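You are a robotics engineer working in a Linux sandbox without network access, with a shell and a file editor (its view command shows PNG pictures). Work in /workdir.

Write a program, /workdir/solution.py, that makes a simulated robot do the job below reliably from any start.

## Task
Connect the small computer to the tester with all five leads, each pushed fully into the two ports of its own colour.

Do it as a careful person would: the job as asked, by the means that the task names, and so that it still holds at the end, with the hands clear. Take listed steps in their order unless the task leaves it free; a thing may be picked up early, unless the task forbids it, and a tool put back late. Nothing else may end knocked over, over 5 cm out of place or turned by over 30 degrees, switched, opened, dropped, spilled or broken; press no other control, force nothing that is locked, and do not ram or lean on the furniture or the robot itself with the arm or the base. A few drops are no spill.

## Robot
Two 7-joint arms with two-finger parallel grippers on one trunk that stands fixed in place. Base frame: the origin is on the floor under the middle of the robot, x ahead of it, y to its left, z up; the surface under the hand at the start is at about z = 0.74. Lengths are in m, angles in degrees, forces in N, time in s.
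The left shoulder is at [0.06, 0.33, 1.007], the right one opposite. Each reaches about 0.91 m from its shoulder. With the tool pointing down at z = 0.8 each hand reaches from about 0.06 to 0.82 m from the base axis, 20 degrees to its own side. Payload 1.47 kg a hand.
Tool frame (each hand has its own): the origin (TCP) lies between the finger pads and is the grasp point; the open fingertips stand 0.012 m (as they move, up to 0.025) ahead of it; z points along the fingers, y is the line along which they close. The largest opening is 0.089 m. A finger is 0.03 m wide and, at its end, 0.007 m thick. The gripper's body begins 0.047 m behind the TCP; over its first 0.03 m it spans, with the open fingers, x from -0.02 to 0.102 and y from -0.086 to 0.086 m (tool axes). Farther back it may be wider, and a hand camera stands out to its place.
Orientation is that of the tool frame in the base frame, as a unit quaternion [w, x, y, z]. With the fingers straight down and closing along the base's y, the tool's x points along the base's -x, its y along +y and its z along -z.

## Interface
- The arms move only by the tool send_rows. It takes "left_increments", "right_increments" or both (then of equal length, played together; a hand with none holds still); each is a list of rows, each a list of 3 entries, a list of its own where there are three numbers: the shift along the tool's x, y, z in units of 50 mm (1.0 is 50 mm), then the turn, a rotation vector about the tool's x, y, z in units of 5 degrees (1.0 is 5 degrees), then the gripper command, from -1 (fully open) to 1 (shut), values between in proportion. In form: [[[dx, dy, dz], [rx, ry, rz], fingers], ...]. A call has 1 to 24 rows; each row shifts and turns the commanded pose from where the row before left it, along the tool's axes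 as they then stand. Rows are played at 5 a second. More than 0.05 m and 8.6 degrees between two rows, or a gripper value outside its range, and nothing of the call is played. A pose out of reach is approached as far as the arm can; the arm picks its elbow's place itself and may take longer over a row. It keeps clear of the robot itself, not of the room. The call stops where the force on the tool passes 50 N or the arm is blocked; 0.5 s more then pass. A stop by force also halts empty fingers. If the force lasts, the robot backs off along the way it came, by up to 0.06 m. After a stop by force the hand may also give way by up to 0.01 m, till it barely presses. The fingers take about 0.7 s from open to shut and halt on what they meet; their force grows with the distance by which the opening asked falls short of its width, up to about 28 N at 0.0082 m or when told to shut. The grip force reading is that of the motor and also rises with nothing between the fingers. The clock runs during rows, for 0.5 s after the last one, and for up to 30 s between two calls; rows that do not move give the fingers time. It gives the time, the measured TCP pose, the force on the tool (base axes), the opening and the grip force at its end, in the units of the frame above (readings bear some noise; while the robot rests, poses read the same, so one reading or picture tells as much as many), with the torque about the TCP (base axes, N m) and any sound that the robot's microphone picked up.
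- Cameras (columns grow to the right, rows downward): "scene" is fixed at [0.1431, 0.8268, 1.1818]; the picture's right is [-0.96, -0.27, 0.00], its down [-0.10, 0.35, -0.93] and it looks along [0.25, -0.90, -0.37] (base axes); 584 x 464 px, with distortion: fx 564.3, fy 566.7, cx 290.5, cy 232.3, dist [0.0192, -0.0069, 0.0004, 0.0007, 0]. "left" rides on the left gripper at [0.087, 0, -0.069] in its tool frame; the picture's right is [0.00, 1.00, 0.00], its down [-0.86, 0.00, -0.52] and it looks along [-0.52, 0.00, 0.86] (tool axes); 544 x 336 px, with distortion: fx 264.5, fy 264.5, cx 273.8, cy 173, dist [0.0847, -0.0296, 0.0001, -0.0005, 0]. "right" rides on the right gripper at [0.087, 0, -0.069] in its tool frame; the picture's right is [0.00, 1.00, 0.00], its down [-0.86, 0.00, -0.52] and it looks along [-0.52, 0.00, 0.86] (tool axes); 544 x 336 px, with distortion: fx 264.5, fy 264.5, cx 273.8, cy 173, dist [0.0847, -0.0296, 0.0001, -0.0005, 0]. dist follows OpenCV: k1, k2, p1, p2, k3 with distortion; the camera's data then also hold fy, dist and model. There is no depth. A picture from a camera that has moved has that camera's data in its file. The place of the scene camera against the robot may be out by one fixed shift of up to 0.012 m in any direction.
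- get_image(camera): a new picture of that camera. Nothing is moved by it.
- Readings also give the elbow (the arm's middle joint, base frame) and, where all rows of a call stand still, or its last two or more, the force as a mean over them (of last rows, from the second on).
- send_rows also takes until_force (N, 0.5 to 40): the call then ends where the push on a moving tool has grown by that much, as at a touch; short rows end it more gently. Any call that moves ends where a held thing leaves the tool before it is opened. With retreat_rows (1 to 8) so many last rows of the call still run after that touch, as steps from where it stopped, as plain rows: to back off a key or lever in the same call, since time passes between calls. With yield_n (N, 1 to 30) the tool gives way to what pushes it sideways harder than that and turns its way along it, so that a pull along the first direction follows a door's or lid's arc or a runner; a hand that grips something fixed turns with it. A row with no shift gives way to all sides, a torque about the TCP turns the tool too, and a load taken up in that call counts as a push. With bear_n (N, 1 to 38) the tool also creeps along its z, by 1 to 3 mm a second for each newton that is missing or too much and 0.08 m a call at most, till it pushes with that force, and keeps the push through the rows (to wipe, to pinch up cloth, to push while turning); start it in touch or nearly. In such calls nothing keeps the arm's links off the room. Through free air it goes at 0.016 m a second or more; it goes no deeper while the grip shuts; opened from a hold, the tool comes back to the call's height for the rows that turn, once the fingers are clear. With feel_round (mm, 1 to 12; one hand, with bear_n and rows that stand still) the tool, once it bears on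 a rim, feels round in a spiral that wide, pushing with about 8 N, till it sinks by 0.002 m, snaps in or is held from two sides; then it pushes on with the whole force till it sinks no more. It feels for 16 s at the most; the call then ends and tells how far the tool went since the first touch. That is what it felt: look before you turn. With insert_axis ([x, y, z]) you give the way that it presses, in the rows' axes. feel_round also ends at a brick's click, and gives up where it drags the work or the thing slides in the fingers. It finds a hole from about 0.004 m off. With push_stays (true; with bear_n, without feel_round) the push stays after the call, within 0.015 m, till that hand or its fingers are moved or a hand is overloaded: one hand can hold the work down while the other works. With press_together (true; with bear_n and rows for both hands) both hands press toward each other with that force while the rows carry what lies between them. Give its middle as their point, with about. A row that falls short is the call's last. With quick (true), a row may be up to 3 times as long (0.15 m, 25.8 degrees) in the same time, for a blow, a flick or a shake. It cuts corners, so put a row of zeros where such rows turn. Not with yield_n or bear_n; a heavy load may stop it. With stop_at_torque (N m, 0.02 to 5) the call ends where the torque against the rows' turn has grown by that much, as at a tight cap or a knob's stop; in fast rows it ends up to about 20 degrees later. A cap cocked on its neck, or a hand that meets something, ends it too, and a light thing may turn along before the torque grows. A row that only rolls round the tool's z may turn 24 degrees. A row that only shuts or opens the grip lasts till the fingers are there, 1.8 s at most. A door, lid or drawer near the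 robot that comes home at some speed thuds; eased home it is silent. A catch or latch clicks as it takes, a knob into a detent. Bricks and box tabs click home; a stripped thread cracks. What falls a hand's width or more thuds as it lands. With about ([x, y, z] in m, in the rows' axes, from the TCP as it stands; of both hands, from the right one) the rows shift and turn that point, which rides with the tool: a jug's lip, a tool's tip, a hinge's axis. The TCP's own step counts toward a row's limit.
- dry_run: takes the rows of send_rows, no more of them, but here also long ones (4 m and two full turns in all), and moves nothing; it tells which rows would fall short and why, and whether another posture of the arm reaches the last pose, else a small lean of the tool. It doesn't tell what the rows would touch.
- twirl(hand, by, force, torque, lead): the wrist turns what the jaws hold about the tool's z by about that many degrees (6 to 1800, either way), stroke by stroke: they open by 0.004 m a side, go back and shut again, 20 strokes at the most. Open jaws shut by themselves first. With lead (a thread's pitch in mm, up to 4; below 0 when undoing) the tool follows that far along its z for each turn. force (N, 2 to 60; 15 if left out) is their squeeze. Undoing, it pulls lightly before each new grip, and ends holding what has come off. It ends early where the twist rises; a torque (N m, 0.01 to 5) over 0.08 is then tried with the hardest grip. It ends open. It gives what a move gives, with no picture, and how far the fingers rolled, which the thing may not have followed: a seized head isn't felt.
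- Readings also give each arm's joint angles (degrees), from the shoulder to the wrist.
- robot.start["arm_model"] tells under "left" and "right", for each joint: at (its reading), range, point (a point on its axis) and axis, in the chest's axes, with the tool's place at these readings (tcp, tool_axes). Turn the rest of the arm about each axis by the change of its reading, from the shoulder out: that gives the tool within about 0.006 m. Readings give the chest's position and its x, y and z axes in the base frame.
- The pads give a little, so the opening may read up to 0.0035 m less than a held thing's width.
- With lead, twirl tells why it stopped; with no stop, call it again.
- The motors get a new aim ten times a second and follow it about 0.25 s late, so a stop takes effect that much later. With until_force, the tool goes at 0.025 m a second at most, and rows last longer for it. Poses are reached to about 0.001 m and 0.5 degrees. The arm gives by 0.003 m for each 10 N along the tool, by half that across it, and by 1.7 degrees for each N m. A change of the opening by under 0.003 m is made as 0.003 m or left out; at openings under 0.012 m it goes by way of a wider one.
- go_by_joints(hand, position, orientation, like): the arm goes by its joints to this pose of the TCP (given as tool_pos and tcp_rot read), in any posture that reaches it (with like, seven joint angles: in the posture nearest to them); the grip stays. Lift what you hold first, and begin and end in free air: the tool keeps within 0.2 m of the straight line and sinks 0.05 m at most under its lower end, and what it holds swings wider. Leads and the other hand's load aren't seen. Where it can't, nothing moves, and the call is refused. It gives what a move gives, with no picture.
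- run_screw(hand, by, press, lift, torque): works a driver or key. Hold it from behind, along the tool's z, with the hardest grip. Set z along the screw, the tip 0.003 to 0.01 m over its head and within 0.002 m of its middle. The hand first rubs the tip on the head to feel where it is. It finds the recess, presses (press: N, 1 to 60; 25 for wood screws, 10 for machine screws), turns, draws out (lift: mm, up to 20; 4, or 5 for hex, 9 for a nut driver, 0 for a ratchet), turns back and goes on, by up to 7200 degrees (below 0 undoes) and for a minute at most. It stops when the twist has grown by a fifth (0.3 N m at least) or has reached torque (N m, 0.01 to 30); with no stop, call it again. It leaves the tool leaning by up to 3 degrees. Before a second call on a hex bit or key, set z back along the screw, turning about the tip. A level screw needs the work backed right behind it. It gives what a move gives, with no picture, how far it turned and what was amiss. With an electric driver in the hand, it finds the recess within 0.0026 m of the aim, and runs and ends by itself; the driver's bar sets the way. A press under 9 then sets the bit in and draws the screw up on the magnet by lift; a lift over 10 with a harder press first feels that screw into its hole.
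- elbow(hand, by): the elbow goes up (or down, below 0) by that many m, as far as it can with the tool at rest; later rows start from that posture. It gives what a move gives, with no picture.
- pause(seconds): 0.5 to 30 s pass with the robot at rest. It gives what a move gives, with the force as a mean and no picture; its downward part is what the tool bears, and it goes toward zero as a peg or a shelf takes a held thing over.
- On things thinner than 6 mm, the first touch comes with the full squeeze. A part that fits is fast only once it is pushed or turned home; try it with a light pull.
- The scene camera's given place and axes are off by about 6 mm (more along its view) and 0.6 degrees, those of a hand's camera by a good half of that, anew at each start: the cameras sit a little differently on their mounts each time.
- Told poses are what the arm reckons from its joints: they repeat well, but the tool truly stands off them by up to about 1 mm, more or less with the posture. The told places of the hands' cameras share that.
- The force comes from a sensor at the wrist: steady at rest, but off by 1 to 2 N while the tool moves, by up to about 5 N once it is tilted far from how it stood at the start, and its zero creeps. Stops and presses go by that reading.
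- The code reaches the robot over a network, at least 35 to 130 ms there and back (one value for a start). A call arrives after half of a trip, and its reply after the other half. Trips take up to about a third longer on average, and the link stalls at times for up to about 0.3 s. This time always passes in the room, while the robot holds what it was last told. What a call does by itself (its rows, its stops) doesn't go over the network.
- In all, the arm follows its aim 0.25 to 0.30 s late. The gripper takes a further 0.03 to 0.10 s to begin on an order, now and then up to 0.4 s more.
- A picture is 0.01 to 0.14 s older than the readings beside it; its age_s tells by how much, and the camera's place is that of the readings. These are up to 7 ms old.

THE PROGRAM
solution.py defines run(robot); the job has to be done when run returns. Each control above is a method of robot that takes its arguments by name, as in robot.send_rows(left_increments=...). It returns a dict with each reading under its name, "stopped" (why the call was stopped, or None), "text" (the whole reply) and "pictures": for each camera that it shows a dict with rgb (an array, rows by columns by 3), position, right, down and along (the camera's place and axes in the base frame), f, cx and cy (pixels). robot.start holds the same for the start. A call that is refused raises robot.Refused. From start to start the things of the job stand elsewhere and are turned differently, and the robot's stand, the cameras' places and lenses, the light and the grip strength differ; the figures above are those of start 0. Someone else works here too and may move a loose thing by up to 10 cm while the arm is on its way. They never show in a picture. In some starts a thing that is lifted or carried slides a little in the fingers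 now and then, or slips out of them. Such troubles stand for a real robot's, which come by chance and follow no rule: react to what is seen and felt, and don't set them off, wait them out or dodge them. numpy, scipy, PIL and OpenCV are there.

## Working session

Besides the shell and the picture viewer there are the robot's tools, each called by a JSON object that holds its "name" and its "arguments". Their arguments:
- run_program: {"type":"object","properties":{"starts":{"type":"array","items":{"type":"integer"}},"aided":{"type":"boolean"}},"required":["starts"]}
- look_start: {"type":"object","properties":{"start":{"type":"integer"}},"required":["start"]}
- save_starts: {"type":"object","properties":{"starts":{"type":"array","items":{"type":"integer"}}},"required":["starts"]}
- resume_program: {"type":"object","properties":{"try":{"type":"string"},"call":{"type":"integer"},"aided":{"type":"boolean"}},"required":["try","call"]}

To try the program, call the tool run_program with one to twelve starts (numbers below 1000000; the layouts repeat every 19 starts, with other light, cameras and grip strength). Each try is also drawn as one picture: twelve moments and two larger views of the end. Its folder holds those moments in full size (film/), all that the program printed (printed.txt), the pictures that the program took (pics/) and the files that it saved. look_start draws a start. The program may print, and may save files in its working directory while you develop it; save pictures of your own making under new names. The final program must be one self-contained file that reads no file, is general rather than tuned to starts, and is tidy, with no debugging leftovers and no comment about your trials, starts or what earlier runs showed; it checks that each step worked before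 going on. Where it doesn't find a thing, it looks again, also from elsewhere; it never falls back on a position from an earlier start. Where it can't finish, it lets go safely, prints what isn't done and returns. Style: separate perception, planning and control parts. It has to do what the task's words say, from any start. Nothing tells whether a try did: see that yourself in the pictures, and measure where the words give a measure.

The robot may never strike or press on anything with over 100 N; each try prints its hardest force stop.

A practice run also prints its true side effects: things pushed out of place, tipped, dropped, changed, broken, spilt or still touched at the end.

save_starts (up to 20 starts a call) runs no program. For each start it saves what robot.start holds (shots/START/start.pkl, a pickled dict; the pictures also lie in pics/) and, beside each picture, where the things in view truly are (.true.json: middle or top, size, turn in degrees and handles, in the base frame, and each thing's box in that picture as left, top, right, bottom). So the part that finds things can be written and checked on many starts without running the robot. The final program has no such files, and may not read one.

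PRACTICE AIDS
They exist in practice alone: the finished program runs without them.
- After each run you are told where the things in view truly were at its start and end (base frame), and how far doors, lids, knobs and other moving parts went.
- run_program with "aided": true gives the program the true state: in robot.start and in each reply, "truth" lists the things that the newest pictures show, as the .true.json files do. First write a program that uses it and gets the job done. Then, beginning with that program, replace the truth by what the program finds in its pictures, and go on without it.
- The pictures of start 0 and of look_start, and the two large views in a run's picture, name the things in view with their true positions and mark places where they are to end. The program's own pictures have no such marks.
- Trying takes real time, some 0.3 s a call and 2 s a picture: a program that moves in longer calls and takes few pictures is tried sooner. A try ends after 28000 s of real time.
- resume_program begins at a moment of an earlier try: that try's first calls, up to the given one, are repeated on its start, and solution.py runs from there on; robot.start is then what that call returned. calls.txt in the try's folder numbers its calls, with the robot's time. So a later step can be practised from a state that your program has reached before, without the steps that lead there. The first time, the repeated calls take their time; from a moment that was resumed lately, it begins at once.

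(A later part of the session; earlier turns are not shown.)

```bash
cd /workdir && ls -la . src dev && wc -l src/*.py dev/*.py && cat src/a_head.py src/b_view.py
```

```text
.:
total 68
drwxr-xr-x  8 agent agent  4096 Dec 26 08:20 .
drwxr-xr-x 22 root  root   4096 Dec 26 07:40 ..
drwxr-xr-x  3 agent agent  4096 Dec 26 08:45 dev
drwxr-xr-x  2 agent agent  4096 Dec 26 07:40 pics
drwxr-xr-x 24 agent agent  4096 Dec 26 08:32 runs
drwxr-xr-x 21 agent agent  4096 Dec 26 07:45 shots
-rw-r--r--  1 agent agent 35281 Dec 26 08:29 solution.py
drwxr-xr-x  2 agent agent  4096 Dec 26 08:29 src
drwxr-xr-x  3 agent agent  4096 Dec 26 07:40 start0

dev:
total 124
drwxr-xr-x 3 agent agent 4096 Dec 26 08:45 .
drwxr-xr-x 8 agent agent 4096 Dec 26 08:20 ..
-rw-r--r-- 1 agent agent 2322 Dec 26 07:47 base.py
-rwxr-xr-x 1 agent agent  203 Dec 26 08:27 build.sh
-rw-r--r-- 1 agent agent 1376 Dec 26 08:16 c1.py
-rw-r--r-- 1 agent agent  935 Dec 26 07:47 e1.py
-rw-r--r-- 1 agent agent 1309 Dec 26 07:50 e2.py
-rw-r--r-- 1 agent agent 2286 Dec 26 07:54 e3.py
-rw-r--r-- 1 agent agent  975 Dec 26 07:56 e4.py
-rw-r--r-- 1 agent agent 2818 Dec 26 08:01 e5.py
-rw-r--r-- 1 agent agent  615 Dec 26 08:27 e6.py
-rw-r--r-- 1 agent agent 1317 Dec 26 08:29 e7.py
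-rw-r--r-- 1 agent agent 1136 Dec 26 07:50 g1.py
-rw-r--r-- 1 agent agent  388 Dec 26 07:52 g2.py
-rw-r--r-- 1 agent agent 3353 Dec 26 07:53 g3.py
-rw-r--r-- 1 agent agent 1218 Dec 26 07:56 g4.py
-rw-r--r-- 1 agent agent  969 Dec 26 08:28 g5.py
-rw-r--r-- 1 agent agent 1700 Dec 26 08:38 g6.py
-rw-r--r-- 1 agent agent  687 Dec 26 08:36 g7.py
-rw-r--r-- 1 agent agent  937 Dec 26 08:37 g8.py
-rw-r--r-- 1 agent agent  945 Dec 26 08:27 harness.py
-rw-r--r-- 1 agent agent 1901 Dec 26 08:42 lib.py
-rw-r--r-- 1 agent agent  612 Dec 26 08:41 mk.py
-rw-r--r-- 1 agent agent  739 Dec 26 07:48 mont.py
drwxr-xr-x 2 agent agent 4096 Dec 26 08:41 out
-rw-r--r-- 1 agent agent  888 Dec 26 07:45 sheet.py
-rw-r--r-- 1 agent agent  588 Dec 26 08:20 t1.py
-rw-r--r-- 1 agent agent 1389 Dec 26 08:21 t2.py
-rw-r--r-- 1 agent agent 1718 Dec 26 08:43 t3.py
-rw-r--r-- 1 agent agent  532 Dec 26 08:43 t4.py
-rw-r--r-- 1 agent agent  587 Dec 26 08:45 t5.py

src:
total 56
drwxr-xr-x 2 agent agent  4096 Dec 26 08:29 .
drwxr-xr-x 8 agent agent  4096 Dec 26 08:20 ..
-rw-r--r-- 1 agent agent  5928 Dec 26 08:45 a_head.py
-rw-r--r-- 1 agent agent  5329 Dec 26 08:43 b_view.py
-rw-r--r-- 1 agent agent  8177 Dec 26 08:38 c_panel.py
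-rw-r--r-- 1 agent agent 12000 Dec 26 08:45 d_plug.py
-rw-r--r-- 1 agent agent  5716 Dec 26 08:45 e_plan.py
-rw-r--r-- 1 agent agent  3715 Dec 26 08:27 g_arm.py
  187 src/a_head.py
  107 src/b_view.py
  157 src/c_panel.py
  254 src/d_plug.py
  130 src/e_plan.py
   82 src/g_arm.py
   38 dev/base.py
   26 dev/c1.py
   18 dev/e1.py
   25 dev/e2.py
   32 dev/e3.py
   15 dev/e4.py
   38 dev/e5.py
   12 dev/e6.py
   28 dev/e7.py
   15 dev/g1.py
   10 dev/g2.py
   50 dev/g3.py
   14 dev/g4.py
   15 dev/g5.py
   27 dev/g6.py
   11 dev/g7.py
   13 dev/g8.py
   25 dev/harness.py
   36 dev/lib.py
   11 dev/mk.py
   16 dev/mont.py
   14 dev/sheet.py
   10 dev/t1.py
   25 dev/t2.py
   23 dev/t3.py
    7 dev/t4.py
   13 dev/t5.py
 1484 total
"""Connect the small computer to the tester with five coloured leads.

Each hand serves the device on its own side. Over and over it looks down at the
mat, picks the loose plug that is best placed, measures the plug in its fingers
and the port on the panel, and presses the plug home. A plug that cannot be
taken squarely is first moved to a clear spot. At the end every port is checked.

The file has four parts: facts and geometry, perception, planning, control.
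"""
from dataclasses import dataclass, field, replace
from functools import lru_cache

import cv2
import numpy as np
from scipy.optimize import least_squares, linear_sum_assignment
from scipy.spatial.transform import Rotation

# ==============================================================================
# Facts and geometry (metres and radians)
# ==============================================================================

MM = 1e-3
DEG = np.pi / 180
UP = np.array([0.0, 0.0, 1.0])
SIDE = {"left": 1, "right": -1}

TABLE_Z = 0.74
PORT_HEIGHT = 40 * MM
PORT_PITCH = 43 * MM
PATCH_WIDTH, PATCH_HEIGHT = 32.6 * MM, 26.8 * MM
CASE_WIDTH, CASE_DEPTH = 0.25, 0.18
TESTER_HEIGHT, COMPUTER_HEIGHT = 0.122, 0.080

BODY_LENGTH = 28 * MM
BOOT_LENGTH = 9 * MM
CORD_LENGTH = 0.44

MAX_OPENING = 0.0888
FINGER_REACH = 25.2 * MM
FINGER_HALF_WIDTH = 15 * MM
FINGER_THICKNESS = 7 * MM
PAD_END, PAD_HALF_WIDTH = 11.3 * MM, 14.5 * MM
CAMERA_TILT = 31.14 * DEG
WRIST_MIDDLE = 100 * DEG


@dataclass(frozen=True)
class PlugKind:
    """The sizes of a plug: its coloured body, its metal tip and its cord."""

    width: float
    height: float
    tip_length: float
    tip_width: float
    tip_height: float
    cord: float
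    is_round: bool


KINDS = {
    "red": PlugKind(11.6 * MM, 11.6 * MM, 10 * MM, 5.5 * MM, 5.5 * MM, 4.5 * MM, True),
    "yellow": PlugKind(14.5 * MM, 13 * MM, 13 * MM, 11.7 * MM, 8 * MM, 5 * MM, False),
    "green": PlugKind(10.6 * MM, 10.6 * MM, 14 * MM, 3.5 * MM, 3.5 * MM, 3.5 * MM, True),
    "blue": PlugKind(20 * MM, 10 * MM, 9 * MM, 14 * MM, 4.5 * MM, 4.5 * MM, False),
    "white": PlugKind(15.8 * MM, 9 * MM, 9 * MM, 12 * MM, 4.5 * MM, 4 * MM, False),
}
COLOURS = tuple(KINDS)


@dataclass(frozen=True, eq=False)
class Pose:
    """A frame: its origin, and its axes as the columns of a matrix."""

    p: np.ndarray
    R: np.ndarray

    def __matmul__(self, other):
        return Pose(self.p + self.R @ other.p, self.R @ other.R)

    def inverse(self):
        return Pose(-self.R.T @ self.p, self.R.T)

    def apply(self, points):
        return np.asarray(points) @ self.R.T + self.p

    def shifted(self, offset):
        """The same frame, moved by an offset given in the base frame."""
        return Pose(self.p + offset, self.R)

    def advanced(self, x=0.0, y=0.0, z=0.0):
        """The same frame, moved along its own axes."""
        return Pose(self.apply([x, y, z]), self.R)

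    @property
    def heading(self):
        """The yaw of the frame, taken from its y axis."""
        return np.arctan2(-self.R[0, 1], self.R[1, 1])


def turn(yaw=0.0, pitch=0.0, roll=0.0):
    """Axes with x pointing along yaw and raised by pitch, rolled about x."""
    cy, sy, cp, sp = np.cos(yaw), np.sin(yaw), np.cos(pitch), np.sin(pitch)
    cr, sr = np.cos(roll), np.sin(roll)
    return (np.array([[cy, -sy, 0], [sy, cy, 0], [0, 0, 1]])
            @ np.array([[cp, 0, -sp], [0, 1, 0], [sp, 0, cp]])
            @ np.array([[1, 0, 0], [0, cr, -sr], [0, sr, cr]]))


def tool_axes(yaw=0.0, tilt=0.0, lean=0.0):
    """Fingers down with the camera behind them, tilted forward and leant sideways."""
    return turn(yaw, 0.0, lean) @ turn(0.0, tilt) @ np.diag([-1.0, 1.0, -1.0])


CAMERA_IN_TOOL = Pose(np.array([86.6, 0.0, -68.85]) * MM, turn(0.0, CAMERA_TILT) @ turn(90 * DEG))


def wrap(angle, middle=0.0):
    return (angle - middle + np.pi) % (2 * np.pi) - np.pi + middle


def ramp(value, zero, one):
    return np.clip((value - zero) / (one - zero), 0.0, 1.0)


def grid(*axes):
    """All combinations of the given coordinates, one per row."""
    return np.stack(np.meshgrid(*axes, indexing="ij"), -1).reshape(-1, len(axes))


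def box_corners(low, high):
    return grid(*zip(low, high))


def finger_solids(opening):
    """The convex parts of both fingers and their links, as corners in the tool frame."""
    drawn_in = 12 * (opening / MAX_OPENING) ** 2
    parts = [box_corners([-15, 0, -12], [15, 7, 25]), box_corners([-12, 6, -20], [12, 14, 15]),
             np.r_[grid([-14, 14], [0, 17], [-16]), grid([-9, 9], [-4, 53], [-38])],
             box_corners([-9, 0, -62], [9, 53, -38])]
    return [(part + [0, opening / 2 / MM, -drawn_in]) * [MM, side * MM, MM]
            for part in parts for side in (1, -1)]


@dataclass
class Panel:
    """A device's port panel. Its frame sits on the middle port, x pointing in."""

    place: np.ndarray  # x, y, z, yaw
    colours: tuple  # from the robot's right to its left
    height: float
    seated: set = field(default_factory=set)

    @property
    def pose(self):
        return Pose(self.place[:3], turn(self.place[3]))

    @property
    def table_z(self):
        return self.place[2] - PORT_HEIGHT

    def port(self, colour):
        return self.pose.advanced(y=(self.colours.index(colour) - 2) * PORT_PITCH)

    def case(self):
        """The low and high corners of the device in the panel's frame."""
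        return (np.array([0.0, -CASE_WIDTH / 2, -PORT_HEIGHT]),
                np.array([CASE_DEPTH, CASE_WIDTH / 2, self.height - PORT_HEIGHT]))


@dataclass
class Plug:
    """A plug. Its frame sits in the middle of the body's front, x toward the tip."""

    colour: str
    pose: Pose
    score: float = 1.0
    cord: np.ndarray = None  # points along its cord as far as it was seen

    @property
    def kind(self):
        return KINDS[self.colour]

    @property
    def middle(self):
        return self.pose.apply([-BODY_LENGTH / 2, 0.0, 0.0])


# ==============================================================================
# Perception
# ==============================================================================

def sample(image, pixels):
    """Bilinear samples of an image at pixel positions; zero outside of it."""
    flat = np.asarray(pixels, np.float32).reshape(-1, 2)
    padded = np.zeros(((len(flat) // 256 + 1) * 256, 2), np.float32)
    padded[:len(flat)] = flat
    values = cv2.remap(image, padded.reshape(-1, 256, 2), None, cv2.INTER_LINEAR)
    values = values.reshape((-1,) + image.shape[2:])[:len(flat)]
    return values.reshape(np.shape(pixels)[:-1] + image.shape[2:])


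class View:
    """A hand camera's picture, with its geometry and its colours classified.

    mount is the camera's offset from its told place: a shift and a rotation
    vector, both in the camera's axes.
    """

    def __init__(self, picture, mount, opening=MAX_OPENING):
        self.opening = opening
        self.rgb = cv2.GaussianBlur(np.asarray(picture["rgb"], np.float32), (0, 0), 0.6)
        self.shape = self.rgb.shape[:2]
        self.focal = np.array([picture["f"], picture.get("fy", picture["f"])])
        self.centre = np.array([picture["cx"], picture["cy"]])
        self.distortion = np.asarray(picture.get("dist", np.zeros(5)), float)
        u, _, v = np.linalg.svd(np.array([picture[k] for k in ("right", "down", "along")]).T)
        self.told = Pose(np.asarray(picture["position"], float), u @ v)
        self.tool = self.told @ CAMERA_IN_TOOL.inverse()
        self.camera = self.mounted(mount)
        self._classify()

    def mounted(self, mount):
        return self.told @ Pose(mount[:3], Rotation.from_rotvec(mount[3:]).as_matrix())

    def _classify(self):
        """Colours are judged against the mat's, which cancels cast and exposure."""
        logs = np.log(self.rgb + 4)
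        few = logs[::3, ::3].reshape(-1, 3)
        redness, blueness = few[:, 0] - few[:, 1], few[:, 2] - few[:, 1]
        is_mat = (redness < -0.3) & (abs(blueness + 0.12) < 0.22) & (few[:, 1] > 3.8)
        mat = np.median(few[is_mat], axis=0) if is_mat.sum() > 200 else np.log([70, 120, 106])
        logs = logs - mat.astype(np.float32)
        a, b = logs[..., 0] - logs[..., 1], logs[..., 2] - logs[..., 1]
        self.light = np.exp(logs[..., 1])
        lit = ramp(self.rgb.max(axis=-1), 14, 30)
        self.grey = ramp(np.hypot(a - 0.52, b - 0.13), 0.32, 0.2)
        self.mat = ramp(np.hypot(0.5 * (a - 0.03), b), 0.19, 0.11) * lit
        self.metal = (1 - self.mat) * self.grey * ramp(self.light, 0.3, 0.5)
        self.colour = {
            "red": ramp(a, 0.68, 1.1) * ramp(abs(b - 0.05), 0.45, 0.3) * lit,
            "yellow": ramp(b, -0.25, -0.7) * ramp(a, 0.15, 0.4) * lit,
            "green": ramp(b, -0.1, -0.3) * ramp(a, 0.2, 0.03) * lit,
            "blue": ramp(b, 0.27, 0.55) * ramp(a, 0.36, 0.2) * lit,
            "white": self.grey * ramp(self.light, 1.05, 1.4),
        }

    def project(self, points, camera=None):
        camera = camera or self.camera
        local = (np.asarray(points) - camera.p) @ camera.R
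        xy = np.clip(local[..., :2] / np.maximum(local[..., 2:], 1e-3), -1.4, 1.4)
        x, y = xy[..., 0], xy[..., 1]
        k1, k2, p1, p2, k3 = self.distortion
        r2 = x * x + y * y
        scale = 1 + r2 * (k1 + r2 * (k2 + r2 * k3))
        bent = np.stack([x * scale + 2 * p1 * x * y + p2 * (r2 + 2 * x * x),
                         y * scale + p1 * (r2 + 2 * y * y) + 2 * p2 * x * y], -1)
        return bent * self.focal + self.centre

    def on_plane(self, pixels, z):
        """The points at height z that the pixels show."""
        bent = (np.asarray(pixels, float).reshape(-1, 1, 2) - self.centre) / self.focal
        xy = cv2.undistortPoints(bent, np.eye(3), self.distortion).reshape(-1, 2)
        rays = np.c_[xy, np.ones(len(xy))] @ self.camera.R.T
        return self.camera.p + rays * (z - self.camera.p[2]) / np.minimum(rays[:, 2:], -1e-3)

    def contains(self, pixels, margin=1.0):
        limit = np.array(self.shape[::-1]) - 1 - margin
        return ((pixels >= margin) & (pixels <= limit)).all(axis=-1)

    def pixels_per_metre(self, point):
        return self.focal[0] / ((point - self.camera.p) @ self.camera.R[:, 2])


def find_edges(view, inside, pixels, normals, reach):
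    """Along each normal, find where the map `inside` ends.

    Returns the offsets in pixels, set on the steepest change of colour, and
    whether an edge was found.
    """
    step = 0.25
    offsets = np.arange(-reach - 2, reach + 2 + step, step)
    lines = pixels[:, None] + offsets[None, :, None] * normals[:, None]
    rgb, member = sample(view.rgb, lines), sample(inside, lines)
    slope = np.linalg.norm(rgb[:, 10:-6] - rgb[:, 6:-10], axis=-1)
    drop = np.clip(member[:, :-16] - member[:, 16:], 0.0, 0.6)
    rows = np.arange(len(pixels))
    best = np.clip((slope * drop).argmax(axis=1), 1, slope.shape[1] - 2)
    near = np.exp(-0.5 * ((np.arange(slope.shape[1]) - best[:, None]) * step / 1.2) ** 2)
    weight = near * slope ** 3 + 1e-9
    found = (weight * offsets[8:-8]).sum(axis=1) / weight.sum(axis=1)
    good = (drop[rows, best] > 0.35) & (slope[rows, best] > 3.5) & (abs(found) < reach - 0.3)
    return found, good & view.contains(pixels + found[:, None] * normals, 3)
```

```bash
cd /workdir && cat src/c_panel.py
```

```text
# ---- Panels ------------------------------------------------------------------

def patch_maps(view):
    """The colour maps for port patches: a white one is told by its surroundings."""
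    surround = cv2.erode(cv2.blur(view.light, (3, 3)), np.ones((15, 15), np.uint8))
    white = view.grey * ramp(view.light / (surround + 0.05), 1.15, 1.45) * ramp(view.light, 0.6, 0.8)
    return {**view.colour, "white": white.astype(np.float32)}


def find_panels(view):
    """Search a picture for rows of five patches, one of each colour, best first."""
    cell, per_pitch = PORT_PITCH / 16, 16
    maps = patch_maps(view)
    stack = np.dstack([maps[colour] for colour in COLOURS])
    xs, ys = np.arange(0.3, 0.9, cell), np.arange(-0.65, 0.65, cell)
    level = grid(xs, ys, [TABLE_Z + PORT_HEIGHT]).reshape(len(xs), len(ys), 3)
    low, high, below, above = (sample(stack, view.project(level + UP * dz * MM))
                               for dz in (-9.5, 9.5, -18, 18))
    on_patch = (low + high) / 2 - 0.5 * (below + above * [1, 1, 1, 1, 0]).astype(np.float32)
    on_patch -= sample(view.mat, view.project(level))[..., None]
    middle = (len(ys) / 2, len(xs) / 2)
    hits = []
    for yaw in np.arange(-30, 31, 2.5):
        to_level = cv2.getRotationMatrix2D(middle, yaw, 1.0)
        turned = np.dstack([cv2.warpAffine(on_patch[..., k], to_level, on_patch.shape[1::-1],
                                           flags=cv2.INTER_LINEAR | cv2.WARP_INVERSE_MAP)
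                            for k in range(len(COLOURS))])
        gaps = np.maximum(np.roll(turned, per_pitch // 2, 1), np.roll(turned, -per_pitch // 2, 1))
        patch = cv2.blur(turned, (11, 1)) - 0.5 * np.maximum(gaps, 0)
        best = patch.max(axis=-1)
        total = sum(np.roll(best, -slot * per_pitch, 1) for slot in range(-2, 3))
        peaks = (total > 2.0) & (total == cv2.dilate(total, np.ones((9, 9), np.uint8)))
        for row, column in np.argwhere(peaks):
            table = patch[row, (column + per_pitch * np.arange(-2, 3)) % len(ys)]
            slots, picks = linear_sum_assignment(-table)
            shares = table[slots, picks]
            if shares.min() > 0.12 and shares.mean() > 0.45:
                y, x = to_level @ [column, row, 1.0] * cell + [ys[0], xs[0]]
                hits.append((shares.sum(), np.array([x, y, level[0, 0, 2], yaw * DEG]), picks))
    panels = []
    for _, place, picks in sorted(hits, key=lambda hit: -hit[0]):
        if all(np.linalg.norm(place[:2] - other.place[:2]) > 0.2 for other in panels):
            panel = Panel(place, tuple(COLOURS[k] for k in picks), TESTER_HEIGHT)
            panels.append(replace(panel, height=case_height(view, panel)))
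    return panels


def case_height(view, panel):
    """The computer's case is black and low, the tester's grey and tall."""
    gaps = grid([0.0], (np.arange(4) - 1.5) * PORT_PITCH, np.linspace(-0.01, 0.01, 5))
    strip = grid([0.0], np.linspace(-0.1, 0.1, 20), [-0.021])
    light = np.median(sample(view.light, view.project(panel.pose.apply(np.r_[gaps, strip]))))
    return COMPUTER_HEIGHT if light < 0.42 else TESTER_HEIGHT


def patch_outline():
    """Points round the five patches, their edges' directions, outward ones and slots."""
    rows = [(slot, ny + t * abs(nz), nz + t * abs(ny), ny, nz)
            for slot in range(5) for ny, nz in ((1, 0), (-1, 0), (0, 1), (0, -1))
            for t in np.linspace(-0.8, 0.8, 7)]
    slot, y, z, ny, nz = np.array(rows).T
    points = np.c_[0 * y, (slot - 2) * PORT_PITCH + y * PATCH_WIDTH / 2, z * PATCH_HEIGHT / 2]
    return points, np.c_[0 * y, nz, ny], np.c_[0 * y, ny, nz], slot.astype(int)


def pad_outline():
    """Points on the end and the far edge of the open pads, with directions as above."""
    sides = [-MAX_OPENING / 2, MAX_OPENING / 2]
    ends = grid(np.linspace(-9, 9, 16) * MM, sides, [PAD_END])
    edges = grid([-PAD_HALF_WIDTH], sides, np.linspace(-14, 4, 16) * MM)
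    along = np.repeat([[1.0, 0, 0], [0, 0, 1.0]], len(ends), axis=0)
    outward = np.repeat([[0, 0, 1.0], [-1.0, 0, 0]], len(ends), axis=0)
    return np.r_[ends, edges], along, outward


def measure_edges(view, inside, frame, camera, reach, points, along, outward):
    """Straight edges found near their expected places: rows of point, pixel and normal."""
    pixels, ahead, beside = (view.project(frame.apply(points + MM * offset), camera)
                             for offset in (0.0, along, outward))
    normals = (ahead - pixels)[:, ::-1] * [1, -1]
    normals /= np.linalg.norm(normals, axis=1, keepdims=True) + 1e-9
    normals *= np.sign((normals * (beside - pixels)).sum(axis=1, keepdims=True))
    offsets, good = find_edges(view, inside, pixels, normals, reach)
    return np.c_[points, pixels + offsets[:, None] * normals, normals][good]


def edge_misfit(view, frame, camera, edges):
    pixels = view.project(frame.apply(edges[:, :3]), camera)
    return ((pixels - edges[:, 3:5]) * edges[:, 5:]).sum(axis=1)


def patch_edges(view, maps, panel, camera, reach):
    *outline, slots = patch_outline()
    return np.vstack([measure_edges(view, maps[colour], panel.pose, camera, reach,
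                                    *(part[slots == slot] for part in outline))
                      for slot, colour in enumerate(panel.colours)])


def robust_fit(misfit, start, expected, spread, soft):
    """Values that fit errors in pixels, with outliers, and stay near the expected ones."""
    def cost(values):
        errors = misfit(values)
        return np.r_[np.sign(errors) * soft * np.sqrt(np.log1p((errors / soft) ** 2)),
                     (values - expected) / spread]

    return least_squares(cost, start, x_scale=spread, max_nfev=12).x


def fit_panel(view, panel, height_spread):
    """Refine a panel's place on its patches. Returns it and how many edge points agree."""
    maps = patch_maps(view)
    values = expected = np.r_[panel.place, 0.0]
    for reach in (10, 7, 4, 2.5, 2.5):
        edges = patch_edges(view, maps, replace(panel, place=values[:4]), view.camera, reach)

        def misfit(v):
            return edge_misfit(view, Pose(v[:3], turn(v[3])), view.camera, edges) + v[4]

        values = robust_fit(misfit, values, expected, np.array([0.1, 0.1, height_spread, 1, 1]),
                            reach / 6)
    return values[:4], int((abs(misfit(values)) < 0.6).sum())


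def fit_mount(views, panel):
    """Calibrate a hand camera on a panel and on its own open fingers.

    Returns the mount, the panel's place and the share of edge points that agree.
    """
    maps = [patch_maps(view) for view in views]
    darkness = [-np.log(view.light) for view in views]
    values = expected = np.r_[np.zeros(6), panel.place, 0.0, np.zeros(3 * len(views))]
    spread = np.r_[[12 * MM] * 3, [1.5 * DEG] * 3, 0.1, 0.1, 5 * MM, 1.0, 1.0,
                   [0.6 * MM] * (3 * len(views))]

    def cameras(v):
        """The arm stands a little off its told pose, differently in each view."""
        return [view.mounted(v[:6]).shifted(off) for view, off in zip(views, v[11:].reshape(-1, 3))]

    for reach, pad_reach in ((10, 0), (7, 0), (4, 14), (4, 8), (2.5, 4), (2.5, 2.5)):
        trial = replace(panel, place=values[6:10])
        patches = [patch_edges(view, view_maps, trial, camera, reach)
                   for view, view_maps, camera in zip(views, maps, cameras(values))]
        pads = np.vstack([measure_edges(view, dark, view.tool, view.mounted(values[:6]),
                                        pad_reach, *pad_outline())
                          for view, dark in zip(views, darkness)] if pad_reach else [np.zeros(7)])

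        def misfit(v):
            return np.concatenate(
                [edge_misfit(view, Pose(v[6:9], turn(v[9])), camera, edges) + v[10]
                 for view, camera, edges in zip(views, cameras(v), patches)]
                + [edge_misfit(views[0], views[0].tool, views[0].mounted(v[:6]), pads)])

        values = robust_fit(misfit, values, expected, spread, max(reach, pad_reach) / 6)
    sought = len(views) * (len(patch_outline()[0]) + len(pad_outline()[0]))
    return values[:6], values[6:10], (abs(misfit(values)) < 0.6).sum() / sought
```

```bash
cd /workdir && cat src/d_plug.py
```

```text
# ---- Plugs -------------------------------------------------------------------

PLUG_SCORE = 0.72


def section(x, width, height, is_round):
    """The corners of a plug's cross-section at x."""
    if is_round:
        angles = np.arange(20) * np.pi / 10
        y, z = np.cos(angles) * width / 2, np.sin(angles) * height / 2
    else:
        bevel = min(0.8 * MM, height / 12)
        y = np.outer([1, -1, 1, -1], [width / 2, width / 2 - bevel]).ravel()
        z = np.outer([1, 1, -1, -1], [height / 2 - bevel, height / 2]).ravel()
    return np.c_[np.full(len(y), x), y, z]


def plug_parts(kind):
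    """The corners of the convex parts of a plug, in its frame."""
    def piece(is_round, *sections):
        return np.vstack([section(x, width, height, is_round) for x, width, height in sections])

    edge, back, boot_end = 0.6 * MM, -BODY_LENGTH, -BODY_LENGTH - BOOT_LENGTH
    full, bevelled = (kind.width, kind.height), (kind.width - 2 * edge, kind.height - 2 * edge)
    tip = (kind.tip_width, kind.tip_height)
    return {
        "body": piece(kind.is_round, (0.0, *bevelled), (-edge, *full),
                      (back + edge, *full), (back, *bevelled)),
        "boot": piece(True, (back, 7.6 * MM, 7.6 * MM), (boot_end, 5.2 * MM, 5.2 * MM)),
        "cord": piece(True, (boot_end, kind.cord, kind.cord),
                      (boot_end - 7 * MM, kind.cord + 3 * MM, kind.cord + 3 * MM)),
        "tip": piece(kind.is_round, (0.0, *tip), (kind.tip_length - MM, *tip),
                     (kind.tip_length, tip[0] - 1.5 * MM, tip[1] - 1.5 * MM)),
    }


PARTS = {colour: plug_parts(kind) for colour, kind in KINDS.items()}


def paint(shape, *outlines):
    """A mask of the convex hulls of sets of pixel positions."""
    mask = np.zeros(shape, np.uint8)
    for pixels in outlines:
        hull = cv2.convexHull(np.round(np.asarray(pixels) * 16).astype(np.int32))
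        cv2.fillConvexPoly(mask, hull, 1, cv2.LINE_8, 4)
    return mask


def grow(mask, pixels):
    size = 2 * int(round(pixels)) + 1
    return cv2.dilate(mask, cv2.getStructuringElement(cv2.MORPH_ELLIPSE, (size, size)))


def solids_mask(view, solids):
    """Where the picture shows convex solids, each given by its corners."""
    shares = np.linspace(0, 1, 7)[:, None, None, None]
    outlines = []
    for corners in solids:
        if len(corners) <= 8:
            corners = (corners[:, None] * shares + corners[None] * (1 - shares)).reshape(-1, 3)
        ahead = corners[(corners - view.camera.p) @ view.camera.R[:, 2] > 0.02]
        if len(ahead):
            outlines.append(view.project(ahead))
    return paint(view.shape, *outlines)


def hidden_mask(view, panels):
    """Where the devices, the plugs in them or the hand's own fingers hide the mat."""
    solids = [view.tool.apply(corners) for corners in finger_solids(view.opening)]
    for panel in panels:
        solids.append(panel.pose.apply(box_corners(*panel.case())))
        solids += [panel.port(colour).apply(np.r_[PARTS[colour]["body"], PARTS[colour]["boot"]])
                   for colour in panel.seated]
    return grow(solids_mask(view, solids), 2)


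def window(image, corner, size):
    """A square cut from an image, zero where it leaves the image."""
    shift = np.float32([[1, 0, -corner[0]], [0, 1, -corner[1]]])
    return cv2.warpAffine(image, shift, (size, size), flags=cv2.INTER_NEAREST)


def match_plug(view, colour, poses, reach, hidden):
    """Slide the outline of a plug in each pose over the picture by up to reach pixels.

    The body and the boot have to show the plug's colour, the ring round them
    must not, and the tip has to be of metal. Returns the best score (about 1
    for a clear plug), its pose and its shift in pixels.
    """
    middle = Plug(colour, poses[0]).middle
    scale = view.pixels_per_metre(middle)
    half = int(min(36 * MM * scale, 110))
    corner = np.round(view.project(middle)).astype(int) - half
    size = 2 * half + 1
    own, metal = (window((image * (1 - hidden)).astype(np.float32), corner - reach, size + 2 * reach)
                  for image in (view.colour[colour], view.metal))

    def mean(mask):
        return mask.astype(np.float32) / max(int(mask.sum()), 1)

    best = (-np.inf, poses[0], np.zeros(2))
    for pose in poses:
        body, boot, cord, tip = (
            paint((size, size), view.project(pose.apply(PARTS[colour][name])) - corner)
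            for name in ("body", "boot", "cord", "tip"))
        whole = body | boot | (tip if colour == "white" else 0)
        ring = grow(whole, max(3.5 * MM * scale, 3)) & ~grow(whole | cord, 1) & 1
        front = ring & grow(tip, 3 * MM * scale)
        inner = cv2.erode(body, np.ones((2, 2), np.uint8)) & ~tip & 1
        stalk = (boot | cord) & ~body & 1
        shape = 0.8 * mean(inner) + 0.25 * mean(stalk) - mean(ring) - 0.4 * mean(front)
        score = (cv2.matchTemplate(own, shape, cv2.TM_CCORR)
                 + cv2.matchTemplate(metal, 0.15 * mean(tip & ~body & 1), cv2.TM_CCORR))
        _, top, _, place = cv2.minMaxLoc(score)
        if top > best[0]:
            best = (top, pose, np.array(place, float) - reach)
    return best


def outline_points(view, colour, pose, part, hidden_by):
    """Points along a part's outline: in the plug's frame, as pixels, and their normals."""
    corners = PARTS[colour][part]
    pixels = view.project(pose.apply(corners))
    hull = cv2.convexHull(pixels.astype(np.float32), returnPoints=False).ravel()
    ends = np.r_[hull, hull[0]]
    sides = np.diff(pixels[ends], axis=0)
    lengths = np.linalg.norm(sides, axis=1) + 1e-9
    walked = np.r_[0, np.cumsum(lengths)]
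    stops = np.arange(0.5, walked[-1], 1.3)
    side = np.searchsorted(walked, stops) - 1
    share = ((stops - walked[side]) / lengths[side])[:, None]
    points = corners[ends[side]] * (1 - share) + corners[ends[side + 1]] * share
    places = pixels[ends[side]] + sides[side] * share
    normals = sides[side, ::-1] * [1, -1] / lengths[side, None]
    normals *= np.sign(((places - pixels.mean(axis=0)) * normals).sum(axis=1, keepdims=True))
    keep = np.ones(len(points), bool)
    for name in hidden_by:
        cover = cv2.convexHull(view.project(pose.apply(PARTS[colour][name])).astype(np.float32))
        keep &= [cv2.pointPolygonTest(cover, tuple(place), True) < -1.0 for place in places]
    return points[keep], places[keep], normals[keep]


def displaced(pose, change):
    """A plug's pose after a shift and a turn about its middle, both in its own axes."""
    pivot = np.array([-BODY_LENGTH / 2, 0.0, 0.0])
    spin = turn(change[5], change[4], change[3])
    return pose @ Pose(pivot - spin @ pivot + change[:3], spin)


def fit_plug(view, colour, expected, spread, hidden, start=0.0):
    """Refine a plug's pose on the edges of its outline.

    spread tells how far the plug may be off the expected pose, in the order of
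    `displaced`. Returns that change and the share of the outline that agrees.
    """
    own = np.maximum(view.colour[colour], view.metal) if colour == "white" else view.colour[colour]
    parts = (("body", ("boot", "cord", "tip"), own), ("boot", ("body", "cord"), own),
             ("tip", ("body",), view.metal))
    change, agreeing = np.zeros(6) + start, 0.0
    for reach in (5, 4, 3, 2):
        pose, edges, tried = displaced(expected, change), [], 0
        for part, hidden_by, inside in parts:
            points, pixels, normals = outline_points(view, colour, pose, part, hidden_by)
            offsets, good = find_edges(view, inside.astype(np.float32), pixels, normals, reach)
            pixels = pixels + np.where(good, offsets, 0)[:, None] * normals
            shown = sample(hidden, pixels) == 0
            edges.append(np.c_[points, pixels, normals][good & shown])
            tried += shown.sum()
        edges = np.vstack(edges)
        if len(edges) < 8:
            return change, 0.0

        def misfit(values):
            return edge_misfit(view, displaced(expected, values), view.camera, edges)

        change = robust_fit(misfit, change, 0.0, spread, reach / 4)
        agreeing = (abs(misfit(change)) < 1.0).sum() / tried
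    return change, agreeing


def lying_pose(middle, yaw):
    return Pose(np.asarray(middle, float), turn(yaw)).advanced(x=BODY_LENGTH / 2)


def trace_cord(view, plug, table_z):
    """Follow a plug's cord over the mat for as long as it can be seen."""
    own, step = view.colour[plug.colour].astype(np.float32), 5 * MM
    point = plug.pose.apply([-BODY_LENGTH - BOOT_LENGTH, 0.0, 0.0])
    point[2] = table_z + plug.kind.cord / 2
    heading, points = plug.pose.heading + np.pi, [point]
    bends, lengths = np.arange(-32, 33, 4) * DEG, np.arange(1, 21, 1.5) * MM
    while len(points) * step < CORD_LENGTH:
        ways = np.c_[np.cos(heading + bends), np.sin(heading + bends), 0 * bends]
        seen = sample(own, view.project(points[-1] + ways[:, None] * lengths[:, None])).mean(axis=1)
        best = (seen - 0.2 * abs(bends)).argmax()
        if seen[best] < 0.22:
            break
        heading += bends[best]
        points.append(points[-1] + step * ways[best])
    return np.array(points)


def locate_on_mat(view, colour, middle, yaws, reach, hidden):
    """The plug that lies on the mat near a point, at about one of the given yaws."""
    score, pose, shift = match_plug(view, colour, [lying_pose(middle, yaw) for yaw in yaws],
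                                    int(reach * view.pixels_per_metre(middle)), hidden)
    middle = view.on_plane(view.project(middle) + shift, middle[2])[0]
    plug = Plug(colour, lying_pose(middle, pose.heading), score)
    if score > 0.45:
        spread = np.array([4 * MM, 4 * MM, 0.05 * MM, 0.1 * DEG, 0.1 * DEG, 10 * DEG])
        change, agreeing = fit_plug(view, colour, plug.pose, spread, hidden)
        if agreeing > 0.25:
            plug.pose = displaced(plug.pose, change)
            plug.pose = lying_pose(plug.middle, plug.pose.heading)
            plug.score = max(score, match_plug(view, colour, [plug.pose], 1, hidden)[0])
        plug.cord = trace_cord(view, plug, middle[2] - plug.kind.height / 2)
    return plug


def find_plugs(view, panels, colours):
    """All loose plugs of the given colours that a picture shows, best first."""
    hidden = hidden_mask(view, panels)
    table_z = np.mean([panel.table_z for panel in panels])
    scale = view.pixels_per_metre(view.on_plane(view.centre, table_z)[0])
    near_mat = cv2.blur(view.mat.astype(np.float32), (41, 41)) > 0.2
    plugs = []
    for colour in colours:
        kind, own = KINDS[colour], (view.colour[colour] * (1 - hidden)).astype(np.float32)
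        thick = cv2.GaussianBlur(own, (0, 0), 0.33 * kind.width * scale)
        wide = cv2.GaussianBlur(own, (0, 0), 25 * MM * scale)
        peaks = (thick > 0.5) & (wide < 0.4) & (thick == cv2.dilate(thick, np.ones((11, 11))))
        peaks &= near_mat
        spots = np.argwhere(peaks)[np.argsort(-thick[peaks])][:6, ::-1]
        tried, found = [], []
        for middle in view.on_plane(spots, table_z + kind.height / 2) if len(spots) else []:
            if any(np.linalg.norm(middle - other) < 16 * MM for other in tried):
                continue
            plug = locate_on_mat(view, colour, middle, np.arange(0, 360, 15) * DEG, 11 * MM, hidden)
            tried.append(plug.middle)
            ends = view.project(plug.pose.apply([[0.0, 0, 0], [-BODY_LENGTH - BOOT_LENGTH, 0, 0]]))
            if (plug.score > PLUG_SCORE and view.contains(ends, 3).all()
                    and (sample(hidden, ends) == 0).all()):
                found.append(plug)
        plugs += found
    return sorted(plugs, key=lambda plug: -plug.score)


def clutter_map(view, plug):
    """Where the picture shows leads other than this plug's own."""
    others = np.max([view.colour[colour] for colour in COLOURS if colour != plug.colour], axis=0)
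    tip = grow(paint(view.shape, view.project(plug.pose.apply(PARTS[plug.colour]["tip"]))), 2)
    return (others * (1 - tip)).astype(np.float32)
```

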